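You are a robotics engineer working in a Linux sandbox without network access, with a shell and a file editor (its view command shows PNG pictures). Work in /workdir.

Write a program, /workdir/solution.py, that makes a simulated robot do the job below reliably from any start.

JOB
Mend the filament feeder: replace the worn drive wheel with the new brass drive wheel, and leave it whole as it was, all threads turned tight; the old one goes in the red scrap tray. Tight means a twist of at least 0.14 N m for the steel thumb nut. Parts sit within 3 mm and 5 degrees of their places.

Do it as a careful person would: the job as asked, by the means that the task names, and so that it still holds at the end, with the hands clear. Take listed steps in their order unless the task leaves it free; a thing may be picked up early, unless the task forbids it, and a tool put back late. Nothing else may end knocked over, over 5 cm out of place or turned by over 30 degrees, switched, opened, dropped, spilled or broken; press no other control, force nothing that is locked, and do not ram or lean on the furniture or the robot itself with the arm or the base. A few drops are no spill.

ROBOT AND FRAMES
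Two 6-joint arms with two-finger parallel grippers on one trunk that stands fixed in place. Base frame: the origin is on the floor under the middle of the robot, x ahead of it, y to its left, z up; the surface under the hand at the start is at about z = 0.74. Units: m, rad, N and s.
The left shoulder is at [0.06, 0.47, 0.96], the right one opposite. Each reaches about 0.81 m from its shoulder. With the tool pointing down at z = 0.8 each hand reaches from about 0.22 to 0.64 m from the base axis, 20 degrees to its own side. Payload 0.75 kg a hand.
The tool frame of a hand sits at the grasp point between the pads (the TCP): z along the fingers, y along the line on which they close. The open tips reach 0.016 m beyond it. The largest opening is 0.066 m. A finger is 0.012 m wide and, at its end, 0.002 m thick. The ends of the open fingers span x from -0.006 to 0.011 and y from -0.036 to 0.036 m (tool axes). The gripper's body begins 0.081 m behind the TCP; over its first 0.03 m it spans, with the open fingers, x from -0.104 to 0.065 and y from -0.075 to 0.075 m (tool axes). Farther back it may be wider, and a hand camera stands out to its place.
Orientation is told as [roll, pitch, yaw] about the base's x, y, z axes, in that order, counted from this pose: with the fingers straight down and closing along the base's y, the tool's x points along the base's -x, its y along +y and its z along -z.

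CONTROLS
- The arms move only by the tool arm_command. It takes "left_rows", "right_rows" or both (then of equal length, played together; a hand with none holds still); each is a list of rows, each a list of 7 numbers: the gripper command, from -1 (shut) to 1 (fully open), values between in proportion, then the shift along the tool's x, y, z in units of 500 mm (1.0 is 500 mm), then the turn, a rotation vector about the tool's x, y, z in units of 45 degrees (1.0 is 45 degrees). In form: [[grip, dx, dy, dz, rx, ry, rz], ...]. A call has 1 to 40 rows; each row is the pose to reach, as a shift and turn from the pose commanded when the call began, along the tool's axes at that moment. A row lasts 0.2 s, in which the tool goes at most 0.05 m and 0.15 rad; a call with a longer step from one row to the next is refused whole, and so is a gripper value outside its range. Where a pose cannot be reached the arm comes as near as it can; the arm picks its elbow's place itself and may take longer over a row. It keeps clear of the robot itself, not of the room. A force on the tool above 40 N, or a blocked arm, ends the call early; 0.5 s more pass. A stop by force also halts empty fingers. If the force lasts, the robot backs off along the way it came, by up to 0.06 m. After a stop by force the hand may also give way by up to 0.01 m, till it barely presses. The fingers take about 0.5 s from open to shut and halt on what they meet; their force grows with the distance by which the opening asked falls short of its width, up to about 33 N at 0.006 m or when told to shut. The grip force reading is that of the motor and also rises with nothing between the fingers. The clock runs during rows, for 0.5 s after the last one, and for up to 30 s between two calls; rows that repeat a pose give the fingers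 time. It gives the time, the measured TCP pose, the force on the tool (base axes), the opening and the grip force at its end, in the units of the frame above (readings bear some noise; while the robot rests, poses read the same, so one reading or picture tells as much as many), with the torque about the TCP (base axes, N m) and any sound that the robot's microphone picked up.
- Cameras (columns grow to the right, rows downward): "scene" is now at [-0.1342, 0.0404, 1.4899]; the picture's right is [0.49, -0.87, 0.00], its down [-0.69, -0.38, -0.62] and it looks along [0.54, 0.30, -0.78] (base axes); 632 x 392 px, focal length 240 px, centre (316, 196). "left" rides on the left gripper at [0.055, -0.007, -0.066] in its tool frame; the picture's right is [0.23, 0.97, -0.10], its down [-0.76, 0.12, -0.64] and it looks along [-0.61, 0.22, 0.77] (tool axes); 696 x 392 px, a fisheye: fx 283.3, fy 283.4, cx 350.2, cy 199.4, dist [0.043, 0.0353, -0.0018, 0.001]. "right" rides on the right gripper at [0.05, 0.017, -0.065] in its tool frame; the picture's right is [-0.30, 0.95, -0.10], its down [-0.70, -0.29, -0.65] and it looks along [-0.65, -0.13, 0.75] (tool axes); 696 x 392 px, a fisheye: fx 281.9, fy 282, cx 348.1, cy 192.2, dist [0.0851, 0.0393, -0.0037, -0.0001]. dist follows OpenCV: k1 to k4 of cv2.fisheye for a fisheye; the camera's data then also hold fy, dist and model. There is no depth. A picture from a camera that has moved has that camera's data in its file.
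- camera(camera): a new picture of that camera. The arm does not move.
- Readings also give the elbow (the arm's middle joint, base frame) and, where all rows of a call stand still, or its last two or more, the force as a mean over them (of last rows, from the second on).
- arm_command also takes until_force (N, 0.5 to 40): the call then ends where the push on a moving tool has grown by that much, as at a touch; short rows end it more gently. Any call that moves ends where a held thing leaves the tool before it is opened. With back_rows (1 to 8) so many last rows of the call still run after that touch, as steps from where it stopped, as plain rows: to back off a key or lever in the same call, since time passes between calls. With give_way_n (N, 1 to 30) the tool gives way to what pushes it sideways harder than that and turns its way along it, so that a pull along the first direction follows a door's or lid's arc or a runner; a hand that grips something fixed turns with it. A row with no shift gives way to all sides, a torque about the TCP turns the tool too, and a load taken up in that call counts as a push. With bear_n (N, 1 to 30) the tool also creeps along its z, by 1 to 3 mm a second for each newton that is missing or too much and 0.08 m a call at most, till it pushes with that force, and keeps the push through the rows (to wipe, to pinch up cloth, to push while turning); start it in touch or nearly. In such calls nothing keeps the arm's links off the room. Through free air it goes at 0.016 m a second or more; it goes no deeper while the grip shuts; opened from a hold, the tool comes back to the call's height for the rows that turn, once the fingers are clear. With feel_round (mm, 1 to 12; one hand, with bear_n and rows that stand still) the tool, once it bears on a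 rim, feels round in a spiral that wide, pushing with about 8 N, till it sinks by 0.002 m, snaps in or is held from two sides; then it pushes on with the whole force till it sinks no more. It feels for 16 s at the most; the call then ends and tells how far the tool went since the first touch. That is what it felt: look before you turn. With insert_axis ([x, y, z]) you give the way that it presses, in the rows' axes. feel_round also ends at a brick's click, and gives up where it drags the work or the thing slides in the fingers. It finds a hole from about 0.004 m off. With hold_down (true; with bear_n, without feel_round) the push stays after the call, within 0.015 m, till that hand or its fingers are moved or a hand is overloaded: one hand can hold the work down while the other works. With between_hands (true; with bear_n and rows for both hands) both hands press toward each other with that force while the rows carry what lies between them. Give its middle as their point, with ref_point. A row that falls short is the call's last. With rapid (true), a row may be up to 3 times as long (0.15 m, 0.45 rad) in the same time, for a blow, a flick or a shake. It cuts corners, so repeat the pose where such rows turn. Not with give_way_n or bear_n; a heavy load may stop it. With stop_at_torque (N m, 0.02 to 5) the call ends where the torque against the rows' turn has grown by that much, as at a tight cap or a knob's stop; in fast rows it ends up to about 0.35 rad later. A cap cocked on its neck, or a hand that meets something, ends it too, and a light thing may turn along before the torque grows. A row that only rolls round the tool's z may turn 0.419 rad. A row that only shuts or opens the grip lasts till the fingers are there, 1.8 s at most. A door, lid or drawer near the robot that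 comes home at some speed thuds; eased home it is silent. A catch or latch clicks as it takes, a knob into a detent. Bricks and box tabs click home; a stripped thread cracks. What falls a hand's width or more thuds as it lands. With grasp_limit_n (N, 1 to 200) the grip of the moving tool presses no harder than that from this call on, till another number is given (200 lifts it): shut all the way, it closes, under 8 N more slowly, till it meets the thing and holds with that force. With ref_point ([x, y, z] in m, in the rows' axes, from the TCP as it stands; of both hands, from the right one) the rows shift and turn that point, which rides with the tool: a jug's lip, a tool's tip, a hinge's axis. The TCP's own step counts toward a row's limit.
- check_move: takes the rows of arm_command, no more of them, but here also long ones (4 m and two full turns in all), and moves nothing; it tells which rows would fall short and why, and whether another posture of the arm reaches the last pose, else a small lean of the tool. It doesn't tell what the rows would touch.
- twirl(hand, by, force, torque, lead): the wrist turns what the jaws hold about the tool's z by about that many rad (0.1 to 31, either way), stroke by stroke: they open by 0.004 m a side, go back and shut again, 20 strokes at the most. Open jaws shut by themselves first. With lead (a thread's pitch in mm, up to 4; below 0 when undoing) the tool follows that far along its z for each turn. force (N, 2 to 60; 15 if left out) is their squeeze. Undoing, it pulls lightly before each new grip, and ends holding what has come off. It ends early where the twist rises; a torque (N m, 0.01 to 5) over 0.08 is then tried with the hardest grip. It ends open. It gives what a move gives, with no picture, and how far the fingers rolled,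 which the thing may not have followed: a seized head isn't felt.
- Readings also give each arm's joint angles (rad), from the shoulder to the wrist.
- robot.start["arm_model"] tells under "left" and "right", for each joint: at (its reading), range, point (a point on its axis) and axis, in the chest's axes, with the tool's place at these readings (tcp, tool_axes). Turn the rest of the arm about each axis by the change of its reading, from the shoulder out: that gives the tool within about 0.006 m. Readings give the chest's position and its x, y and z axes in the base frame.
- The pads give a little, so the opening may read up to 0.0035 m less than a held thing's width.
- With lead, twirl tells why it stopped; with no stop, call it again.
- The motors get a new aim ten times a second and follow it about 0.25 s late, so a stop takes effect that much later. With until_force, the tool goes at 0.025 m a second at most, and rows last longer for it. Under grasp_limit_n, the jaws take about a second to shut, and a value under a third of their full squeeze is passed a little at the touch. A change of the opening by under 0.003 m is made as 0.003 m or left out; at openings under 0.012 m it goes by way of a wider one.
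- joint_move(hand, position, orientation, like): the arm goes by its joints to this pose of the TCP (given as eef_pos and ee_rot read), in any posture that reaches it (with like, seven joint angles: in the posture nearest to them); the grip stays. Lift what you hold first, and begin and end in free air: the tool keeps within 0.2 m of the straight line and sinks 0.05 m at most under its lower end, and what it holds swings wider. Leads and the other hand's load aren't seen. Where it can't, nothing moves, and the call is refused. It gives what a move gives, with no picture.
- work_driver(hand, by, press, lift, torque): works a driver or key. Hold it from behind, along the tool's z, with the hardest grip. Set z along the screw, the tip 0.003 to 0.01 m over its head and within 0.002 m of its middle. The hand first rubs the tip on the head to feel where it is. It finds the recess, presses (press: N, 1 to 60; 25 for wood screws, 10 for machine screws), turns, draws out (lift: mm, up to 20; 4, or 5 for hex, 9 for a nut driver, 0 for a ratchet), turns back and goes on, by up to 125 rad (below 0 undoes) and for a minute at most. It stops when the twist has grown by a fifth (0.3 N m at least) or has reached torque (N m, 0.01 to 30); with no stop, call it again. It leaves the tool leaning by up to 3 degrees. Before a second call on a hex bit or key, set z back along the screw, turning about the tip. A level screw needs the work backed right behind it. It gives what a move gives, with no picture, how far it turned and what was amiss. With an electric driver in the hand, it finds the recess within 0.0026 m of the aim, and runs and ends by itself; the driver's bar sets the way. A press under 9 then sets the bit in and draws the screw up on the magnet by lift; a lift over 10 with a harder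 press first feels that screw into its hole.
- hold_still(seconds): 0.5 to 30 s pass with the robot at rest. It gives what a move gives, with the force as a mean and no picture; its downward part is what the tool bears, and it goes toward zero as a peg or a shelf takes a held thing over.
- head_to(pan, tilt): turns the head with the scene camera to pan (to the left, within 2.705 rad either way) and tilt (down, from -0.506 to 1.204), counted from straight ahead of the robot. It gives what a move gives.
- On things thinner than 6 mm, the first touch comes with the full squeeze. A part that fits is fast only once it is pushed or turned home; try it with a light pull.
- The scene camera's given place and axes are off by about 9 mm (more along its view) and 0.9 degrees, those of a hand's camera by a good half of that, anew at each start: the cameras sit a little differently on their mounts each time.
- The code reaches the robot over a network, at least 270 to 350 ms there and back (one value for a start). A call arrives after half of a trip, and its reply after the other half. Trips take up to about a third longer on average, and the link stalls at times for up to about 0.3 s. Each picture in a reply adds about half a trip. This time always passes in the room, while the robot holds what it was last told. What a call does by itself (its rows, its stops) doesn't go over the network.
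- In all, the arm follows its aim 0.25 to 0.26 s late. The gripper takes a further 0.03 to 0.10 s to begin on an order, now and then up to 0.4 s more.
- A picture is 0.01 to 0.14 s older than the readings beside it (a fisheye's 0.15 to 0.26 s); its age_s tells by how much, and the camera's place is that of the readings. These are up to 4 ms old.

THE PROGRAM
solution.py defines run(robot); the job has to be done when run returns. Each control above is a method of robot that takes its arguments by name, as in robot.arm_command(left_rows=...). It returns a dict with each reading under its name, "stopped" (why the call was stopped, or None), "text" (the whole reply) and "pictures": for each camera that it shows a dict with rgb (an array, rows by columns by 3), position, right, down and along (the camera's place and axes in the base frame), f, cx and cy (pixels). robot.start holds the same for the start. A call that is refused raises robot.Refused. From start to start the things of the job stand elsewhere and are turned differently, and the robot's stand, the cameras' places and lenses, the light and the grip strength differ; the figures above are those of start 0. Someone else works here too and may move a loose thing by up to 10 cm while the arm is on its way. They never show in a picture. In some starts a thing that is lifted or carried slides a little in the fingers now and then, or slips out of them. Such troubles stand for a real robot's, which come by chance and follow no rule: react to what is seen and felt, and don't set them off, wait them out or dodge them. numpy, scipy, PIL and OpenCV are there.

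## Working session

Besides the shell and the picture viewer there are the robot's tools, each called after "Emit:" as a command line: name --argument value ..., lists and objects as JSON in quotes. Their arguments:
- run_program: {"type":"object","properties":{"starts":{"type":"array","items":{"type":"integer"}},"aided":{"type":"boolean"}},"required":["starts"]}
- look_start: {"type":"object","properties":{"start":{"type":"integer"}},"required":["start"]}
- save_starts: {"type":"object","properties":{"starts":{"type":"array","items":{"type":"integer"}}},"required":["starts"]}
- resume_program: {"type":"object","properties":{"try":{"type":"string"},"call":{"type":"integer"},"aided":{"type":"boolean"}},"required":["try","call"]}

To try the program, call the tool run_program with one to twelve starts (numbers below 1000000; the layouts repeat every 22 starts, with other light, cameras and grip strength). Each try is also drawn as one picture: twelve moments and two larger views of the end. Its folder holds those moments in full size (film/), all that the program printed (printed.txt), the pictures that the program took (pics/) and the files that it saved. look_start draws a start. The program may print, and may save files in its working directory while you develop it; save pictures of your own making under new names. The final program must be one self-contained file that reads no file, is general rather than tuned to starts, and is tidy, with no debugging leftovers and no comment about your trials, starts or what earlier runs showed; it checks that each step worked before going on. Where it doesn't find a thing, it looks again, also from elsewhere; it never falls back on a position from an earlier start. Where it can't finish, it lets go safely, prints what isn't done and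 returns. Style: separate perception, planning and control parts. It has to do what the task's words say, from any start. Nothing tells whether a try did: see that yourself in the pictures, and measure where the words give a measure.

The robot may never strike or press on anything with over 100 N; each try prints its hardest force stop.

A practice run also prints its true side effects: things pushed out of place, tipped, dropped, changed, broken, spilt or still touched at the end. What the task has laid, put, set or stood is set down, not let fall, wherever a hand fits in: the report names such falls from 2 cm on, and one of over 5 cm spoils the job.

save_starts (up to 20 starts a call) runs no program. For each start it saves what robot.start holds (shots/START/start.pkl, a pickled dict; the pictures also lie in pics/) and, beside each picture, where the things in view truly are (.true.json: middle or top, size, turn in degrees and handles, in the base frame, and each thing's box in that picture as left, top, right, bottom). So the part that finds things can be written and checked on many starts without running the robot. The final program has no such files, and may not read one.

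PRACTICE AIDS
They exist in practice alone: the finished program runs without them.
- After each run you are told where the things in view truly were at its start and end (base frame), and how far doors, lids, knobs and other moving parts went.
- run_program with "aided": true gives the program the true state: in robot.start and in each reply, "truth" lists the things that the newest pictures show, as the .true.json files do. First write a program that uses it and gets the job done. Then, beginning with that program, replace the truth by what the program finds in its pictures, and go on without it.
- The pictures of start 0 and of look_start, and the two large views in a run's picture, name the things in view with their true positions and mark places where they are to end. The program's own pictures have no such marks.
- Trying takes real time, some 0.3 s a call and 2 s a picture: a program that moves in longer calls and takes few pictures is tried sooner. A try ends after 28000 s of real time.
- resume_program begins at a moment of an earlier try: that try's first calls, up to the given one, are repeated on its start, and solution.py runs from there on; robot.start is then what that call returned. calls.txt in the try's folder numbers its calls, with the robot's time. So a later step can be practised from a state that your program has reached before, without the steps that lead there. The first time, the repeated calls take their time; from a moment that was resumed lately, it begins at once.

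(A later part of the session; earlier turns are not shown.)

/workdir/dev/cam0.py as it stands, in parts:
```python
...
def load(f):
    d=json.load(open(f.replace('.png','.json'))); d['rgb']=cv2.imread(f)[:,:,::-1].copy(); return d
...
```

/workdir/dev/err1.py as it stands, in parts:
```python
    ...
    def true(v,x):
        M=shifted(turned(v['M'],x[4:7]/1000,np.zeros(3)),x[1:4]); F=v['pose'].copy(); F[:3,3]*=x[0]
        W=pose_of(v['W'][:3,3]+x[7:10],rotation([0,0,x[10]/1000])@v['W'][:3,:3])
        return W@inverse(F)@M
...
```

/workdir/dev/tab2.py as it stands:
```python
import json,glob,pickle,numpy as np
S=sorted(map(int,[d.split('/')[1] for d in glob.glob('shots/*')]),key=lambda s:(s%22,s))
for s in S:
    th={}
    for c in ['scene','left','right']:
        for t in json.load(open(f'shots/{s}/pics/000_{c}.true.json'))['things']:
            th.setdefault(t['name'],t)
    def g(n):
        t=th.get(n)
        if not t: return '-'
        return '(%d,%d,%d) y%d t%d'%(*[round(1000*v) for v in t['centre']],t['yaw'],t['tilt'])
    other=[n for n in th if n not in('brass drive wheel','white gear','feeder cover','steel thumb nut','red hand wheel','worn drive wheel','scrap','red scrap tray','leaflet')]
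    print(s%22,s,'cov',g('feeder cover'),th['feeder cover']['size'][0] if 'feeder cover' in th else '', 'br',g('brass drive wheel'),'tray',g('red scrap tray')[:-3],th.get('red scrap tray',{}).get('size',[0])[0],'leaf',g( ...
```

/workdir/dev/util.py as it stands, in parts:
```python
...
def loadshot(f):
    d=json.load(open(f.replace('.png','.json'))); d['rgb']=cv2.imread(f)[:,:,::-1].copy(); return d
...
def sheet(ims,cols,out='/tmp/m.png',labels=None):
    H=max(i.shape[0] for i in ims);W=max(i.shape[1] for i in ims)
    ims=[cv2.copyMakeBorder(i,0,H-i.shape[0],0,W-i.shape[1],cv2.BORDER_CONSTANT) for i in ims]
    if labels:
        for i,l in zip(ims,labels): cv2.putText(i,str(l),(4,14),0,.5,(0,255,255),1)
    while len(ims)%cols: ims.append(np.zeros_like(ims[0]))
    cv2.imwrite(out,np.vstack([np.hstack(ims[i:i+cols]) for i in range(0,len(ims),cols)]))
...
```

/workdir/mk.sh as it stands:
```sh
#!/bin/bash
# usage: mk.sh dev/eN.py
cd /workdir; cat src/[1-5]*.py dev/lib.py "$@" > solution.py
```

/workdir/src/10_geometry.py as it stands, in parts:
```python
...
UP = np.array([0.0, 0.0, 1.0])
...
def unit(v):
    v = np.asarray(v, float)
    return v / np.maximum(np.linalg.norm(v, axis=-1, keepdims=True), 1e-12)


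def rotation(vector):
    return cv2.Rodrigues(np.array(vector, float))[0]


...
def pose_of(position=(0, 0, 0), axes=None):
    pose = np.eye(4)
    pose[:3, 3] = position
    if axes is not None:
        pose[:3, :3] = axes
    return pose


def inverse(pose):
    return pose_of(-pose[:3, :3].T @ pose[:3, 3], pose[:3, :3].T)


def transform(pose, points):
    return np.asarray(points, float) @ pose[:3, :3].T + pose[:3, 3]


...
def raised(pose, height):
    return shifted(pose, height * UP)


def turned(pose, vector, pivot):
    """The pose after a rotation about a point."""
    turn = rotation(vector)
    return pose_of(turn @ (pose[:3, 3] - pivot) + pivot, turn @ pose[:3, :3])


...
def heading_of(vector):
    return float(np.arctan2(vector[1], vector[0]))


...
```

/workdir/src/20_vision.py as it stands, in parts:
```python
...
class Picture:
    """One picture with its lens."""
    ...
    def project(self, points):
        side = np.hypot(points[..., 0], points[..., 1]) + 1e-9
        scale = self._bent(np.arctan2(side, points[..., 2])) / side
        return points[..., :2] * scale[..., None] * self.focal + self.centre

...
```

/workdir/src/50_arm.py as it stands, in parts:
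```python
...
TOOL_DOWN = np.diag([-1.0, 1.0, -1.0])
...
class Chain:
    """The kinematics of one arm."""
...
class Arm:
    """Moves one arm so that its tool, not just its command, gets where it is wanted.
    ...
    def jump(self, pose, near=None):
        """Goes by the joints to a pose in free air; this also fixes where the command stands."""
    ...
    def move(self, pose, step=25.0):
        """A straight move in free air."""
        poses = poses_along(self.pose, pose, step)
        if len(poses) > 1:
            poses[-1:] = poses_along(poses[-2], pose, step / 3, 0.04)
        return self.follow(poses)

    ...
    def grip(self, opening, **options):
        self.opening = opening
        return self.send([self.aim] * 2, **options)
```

View /tmp/m.png

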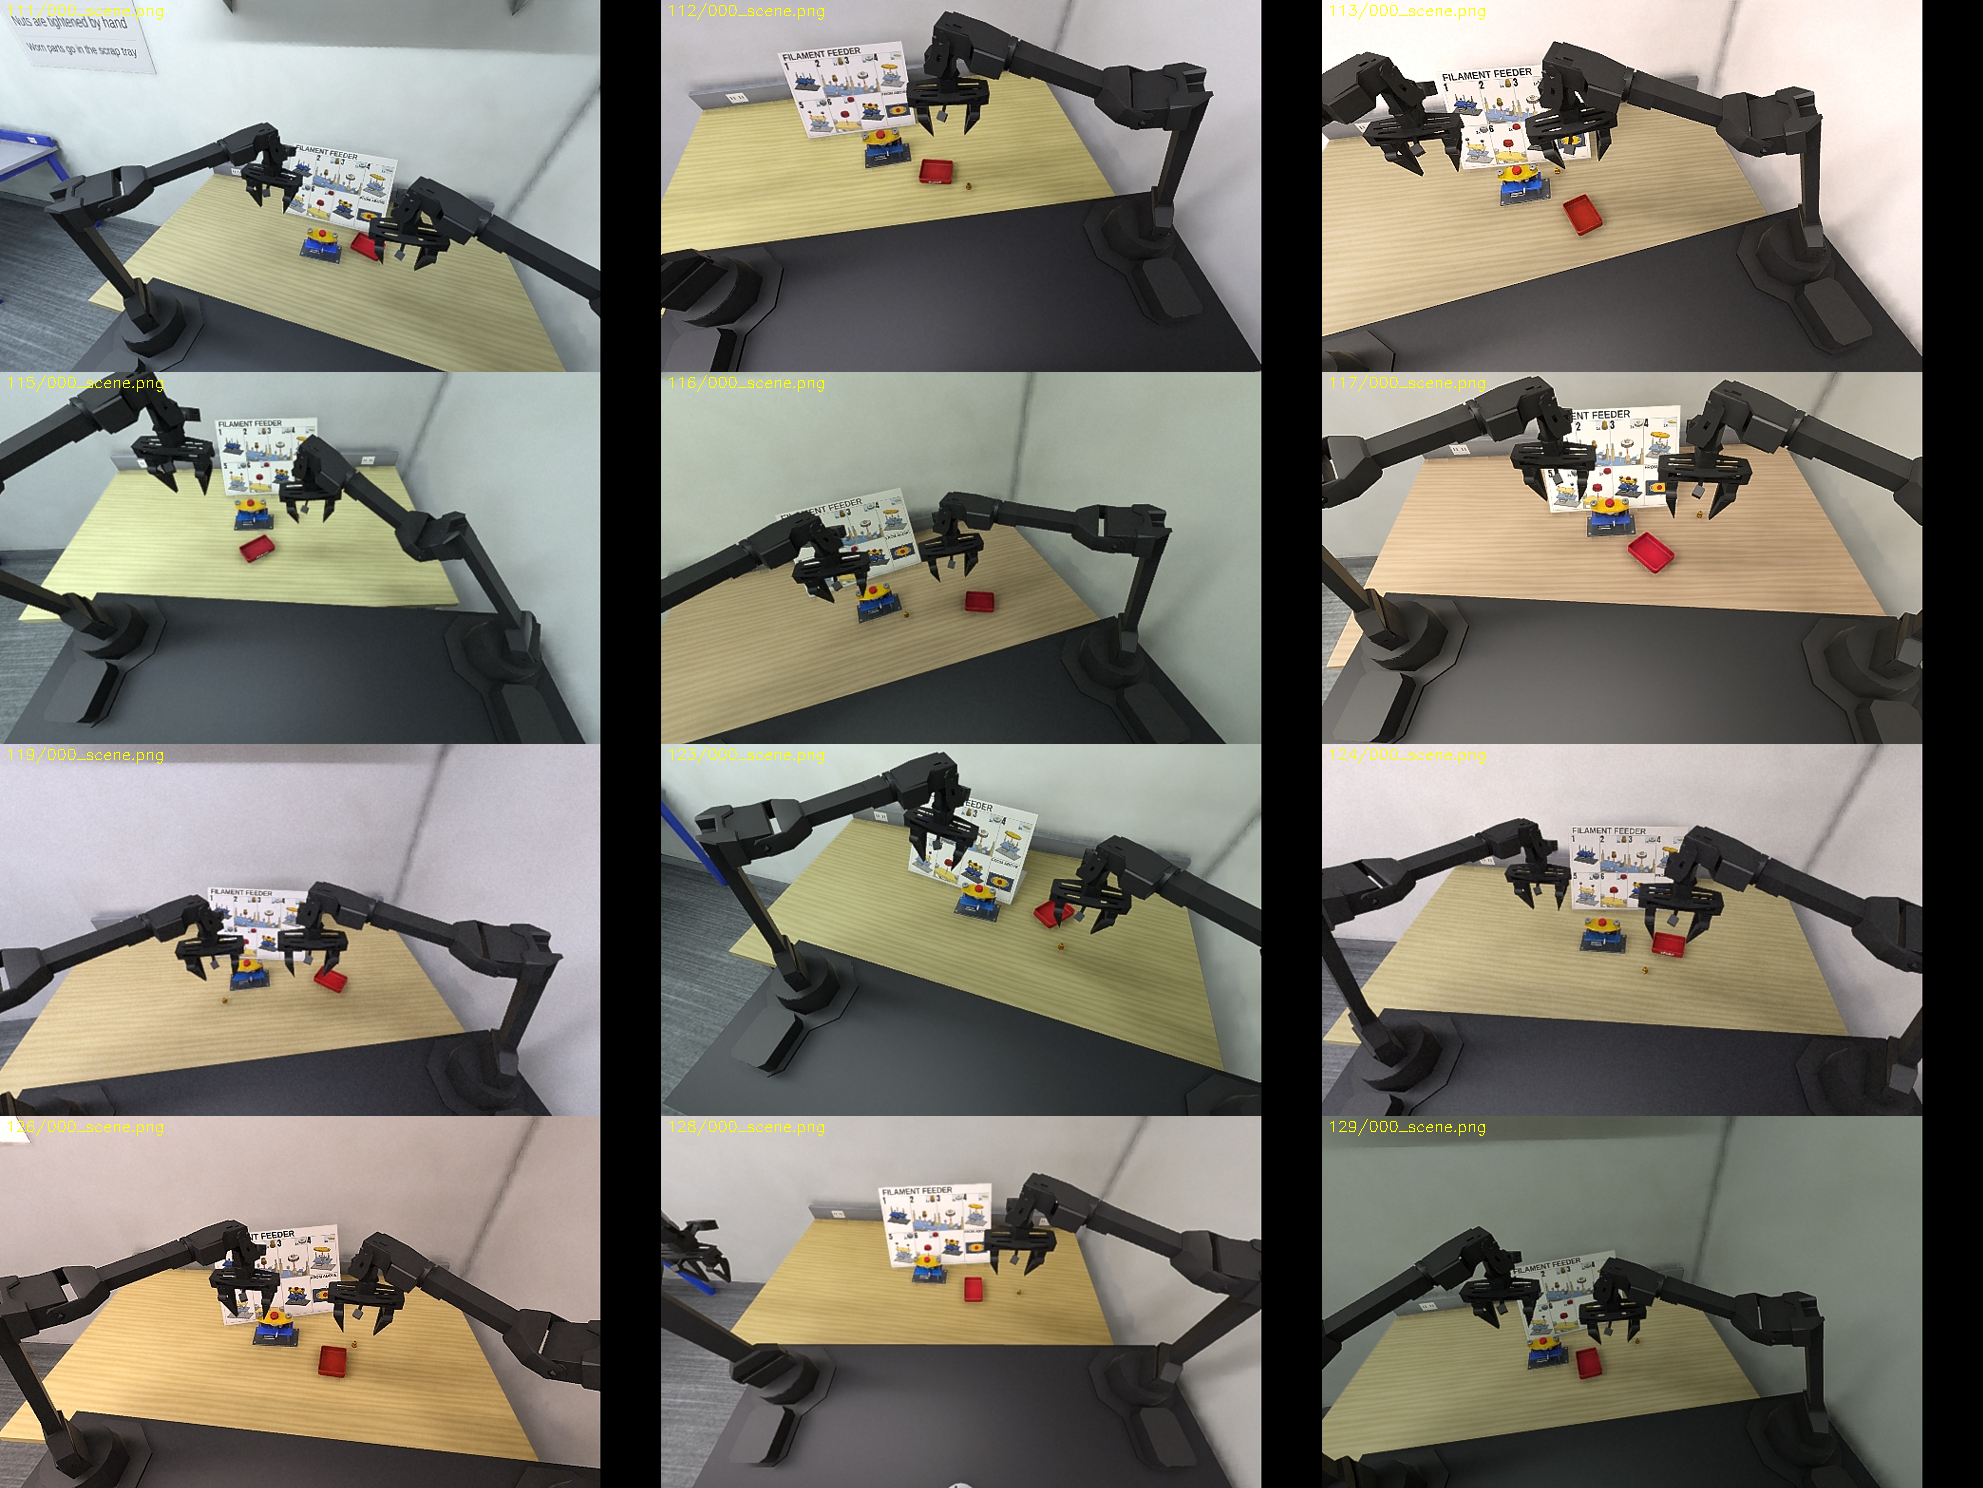

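```bash
cd /workdir; cat > dev/all.py <<'E'
import glob as _g
for _f in sorted(_g.glob('/workdir/src/[0-9]*.py'))+['/workdir/dev/util.py']: exec(compile(open(_f).read(),_f,'exec'))
E
cat > /tmp/a.py <<'E'
exec(open('dev/all.py').read())
for r in ['009','011','012','013']:
    V=pickle.load(open(f'runs/{r}_start0/views.pkl','rb')); print(r,[(i,v[0]) for i,v in enumerate(V)])
V=pickle.load(open('runs/009_start0/views.pkl','rb'))
L=[v for v in V if v[0].startswith('parked')]
V2=pickle.load(open('runs/011_start0/views.pkl','rb'))+pickle.load(open('runs/013_start0/views.pkl','rb'))
L+=[v for v in V2 if v[0].startswith('over')][:3]
sheet([np.ascontiguousarray(v[2]['rgb'][::-1,::-1,::-1]) for v in L],3,labels=[v[0] for v in L])
E
python3 /tmp/a.py
```

```text
009 [(0, 'above red hand wheel'), (1, 'gripped red hand wheel'), (2, 'inhand red hand wheel'), (3, 'inhand red hand wheel'), (4, 'parked red hand wheel'), (5, 'at nut'), (6, 'gripped nut'), (7, 'inhand steel thumb nut'), (8, 'inhand steel thumb nut'), (9, 'parked steel thumb nut'), (10, 'at nut'), (11, 'gripped nut'), (12, 'inhand steel thumb nut'), (13, 'inhand steel thumb nut'), (14, 'parked steel thumb nut'), (15, 'cover on'), (16, 'cover on'), (17, 'cover on'), (18, 'cover on'), (19, 'cover on'), (20, 'cover on'), (21, 'cover on'), (22, 'cover on'), (23, 'above feeder cover'), (24, 'gripped feeder cover'), (25, 'inhand feeder cover'), (26, 'inhand feeder cover'), (27, 'parked feeder cover'), (28, 'gear on'), (29, 'gear on'), (30, 'gear on'), (31, 'gear on'), (32, 'gear on'), (33, 'gear on'), (34, 'gear on'), (35, 'gear on'), (36, 'above white gear'), (37, 'gripped white gear'), (38, 'inhand white gear'), (39, 'inhand white gear'), (40, 'parked white gear'), (41, 'wheel on'), (42, 'wheel on'), (43, 'wheel on'), (44, 'wheel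 on'), (45, 'wheel on'), (46, 'wheel on'), (47, 'wheel on'), (48, 'wheel on'), (49, 'above worn drive wheel'), (50, 'gripped worn drive wheel'), (51, 'inhand worn drive wheel'), (52, 'inhand worn drive wheel'), (53, 'parked worn drive wheel'), (54, 'bare'), (55, 'bare'), (56, 'bare'), (57, 'bare'), (58, 'bare'), (59, 'bare'), (60, 'bare'), (61, 'bare')]
011 [(0, 'over brass drive wheel'), (1, 'inhand brass drive wheel'), (2, 'over shaft'), (3, 'seated'), (4, 'done')]
012 [(0, 'over white gear'), (1, 'inhand white gear'), (2, 'over shaft'), (3, 'seated'), (4, 'done'), (5, 'over feeder cover'), (6, 'inhand feeder cover'), (7, 'over shaft'), (8, 'seated'), (9, 'done'), (10, 'over steel thumb nut'), (11, 'inhand steel thumb nut'), (12, 'over stud'), (13, 'tight')]
013 [(0, 'over white gear'), (1, 'inhand white gear'), (2, 'over shaft'), (3, 'seated'), (4, 'done'), (5, 'over feeder cover'), (6, 'inhand feeder cover'), (7, 'over shaft'), (8, 'seated'), (9, 'done'), (10, 'over red hand wheel'), (11, 'inhand red hand wheel'), (12, 'over shaft'), (13, 'seated'), (14, 'done')]
```

View /tmp/m.png

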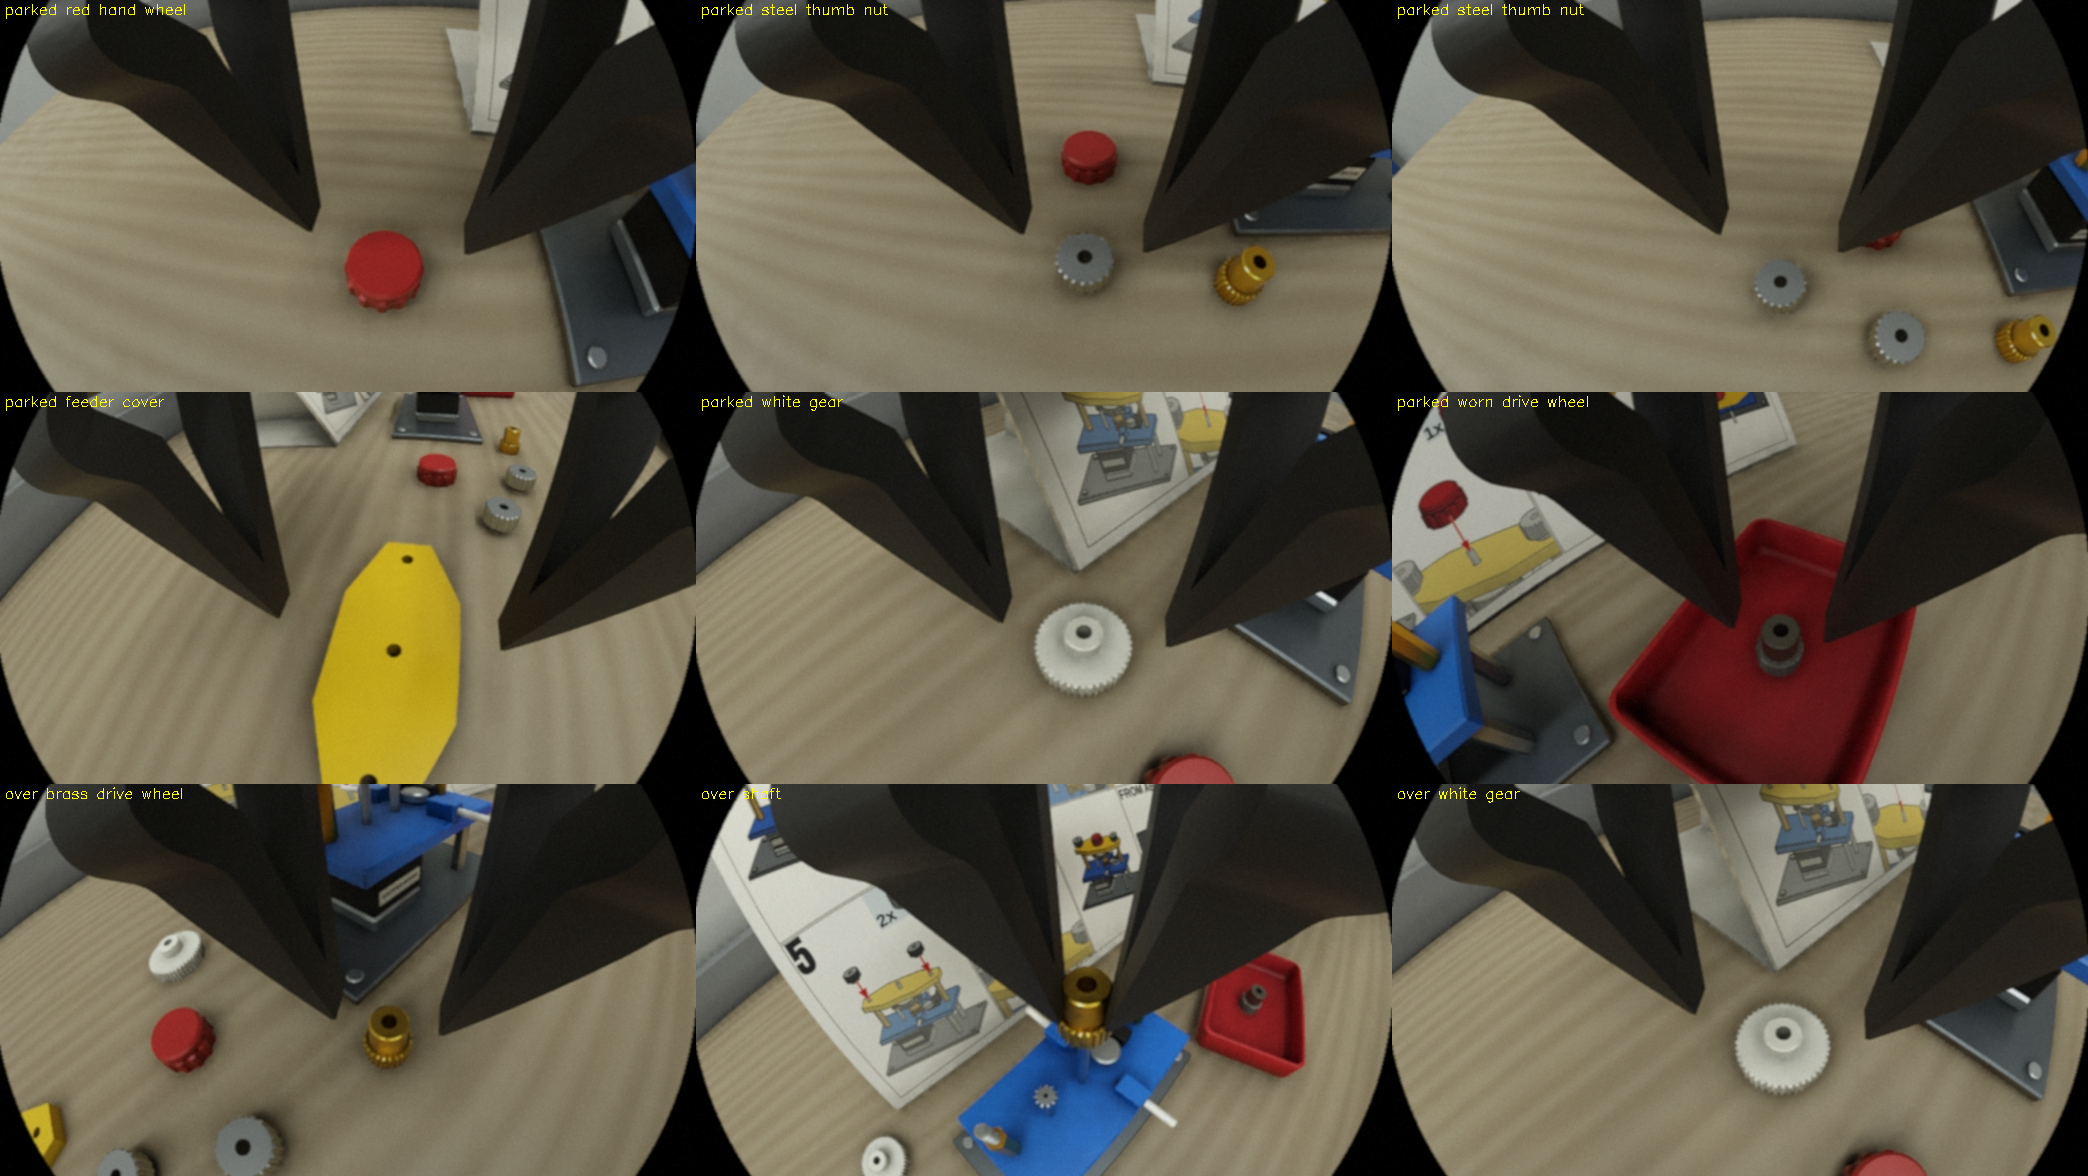

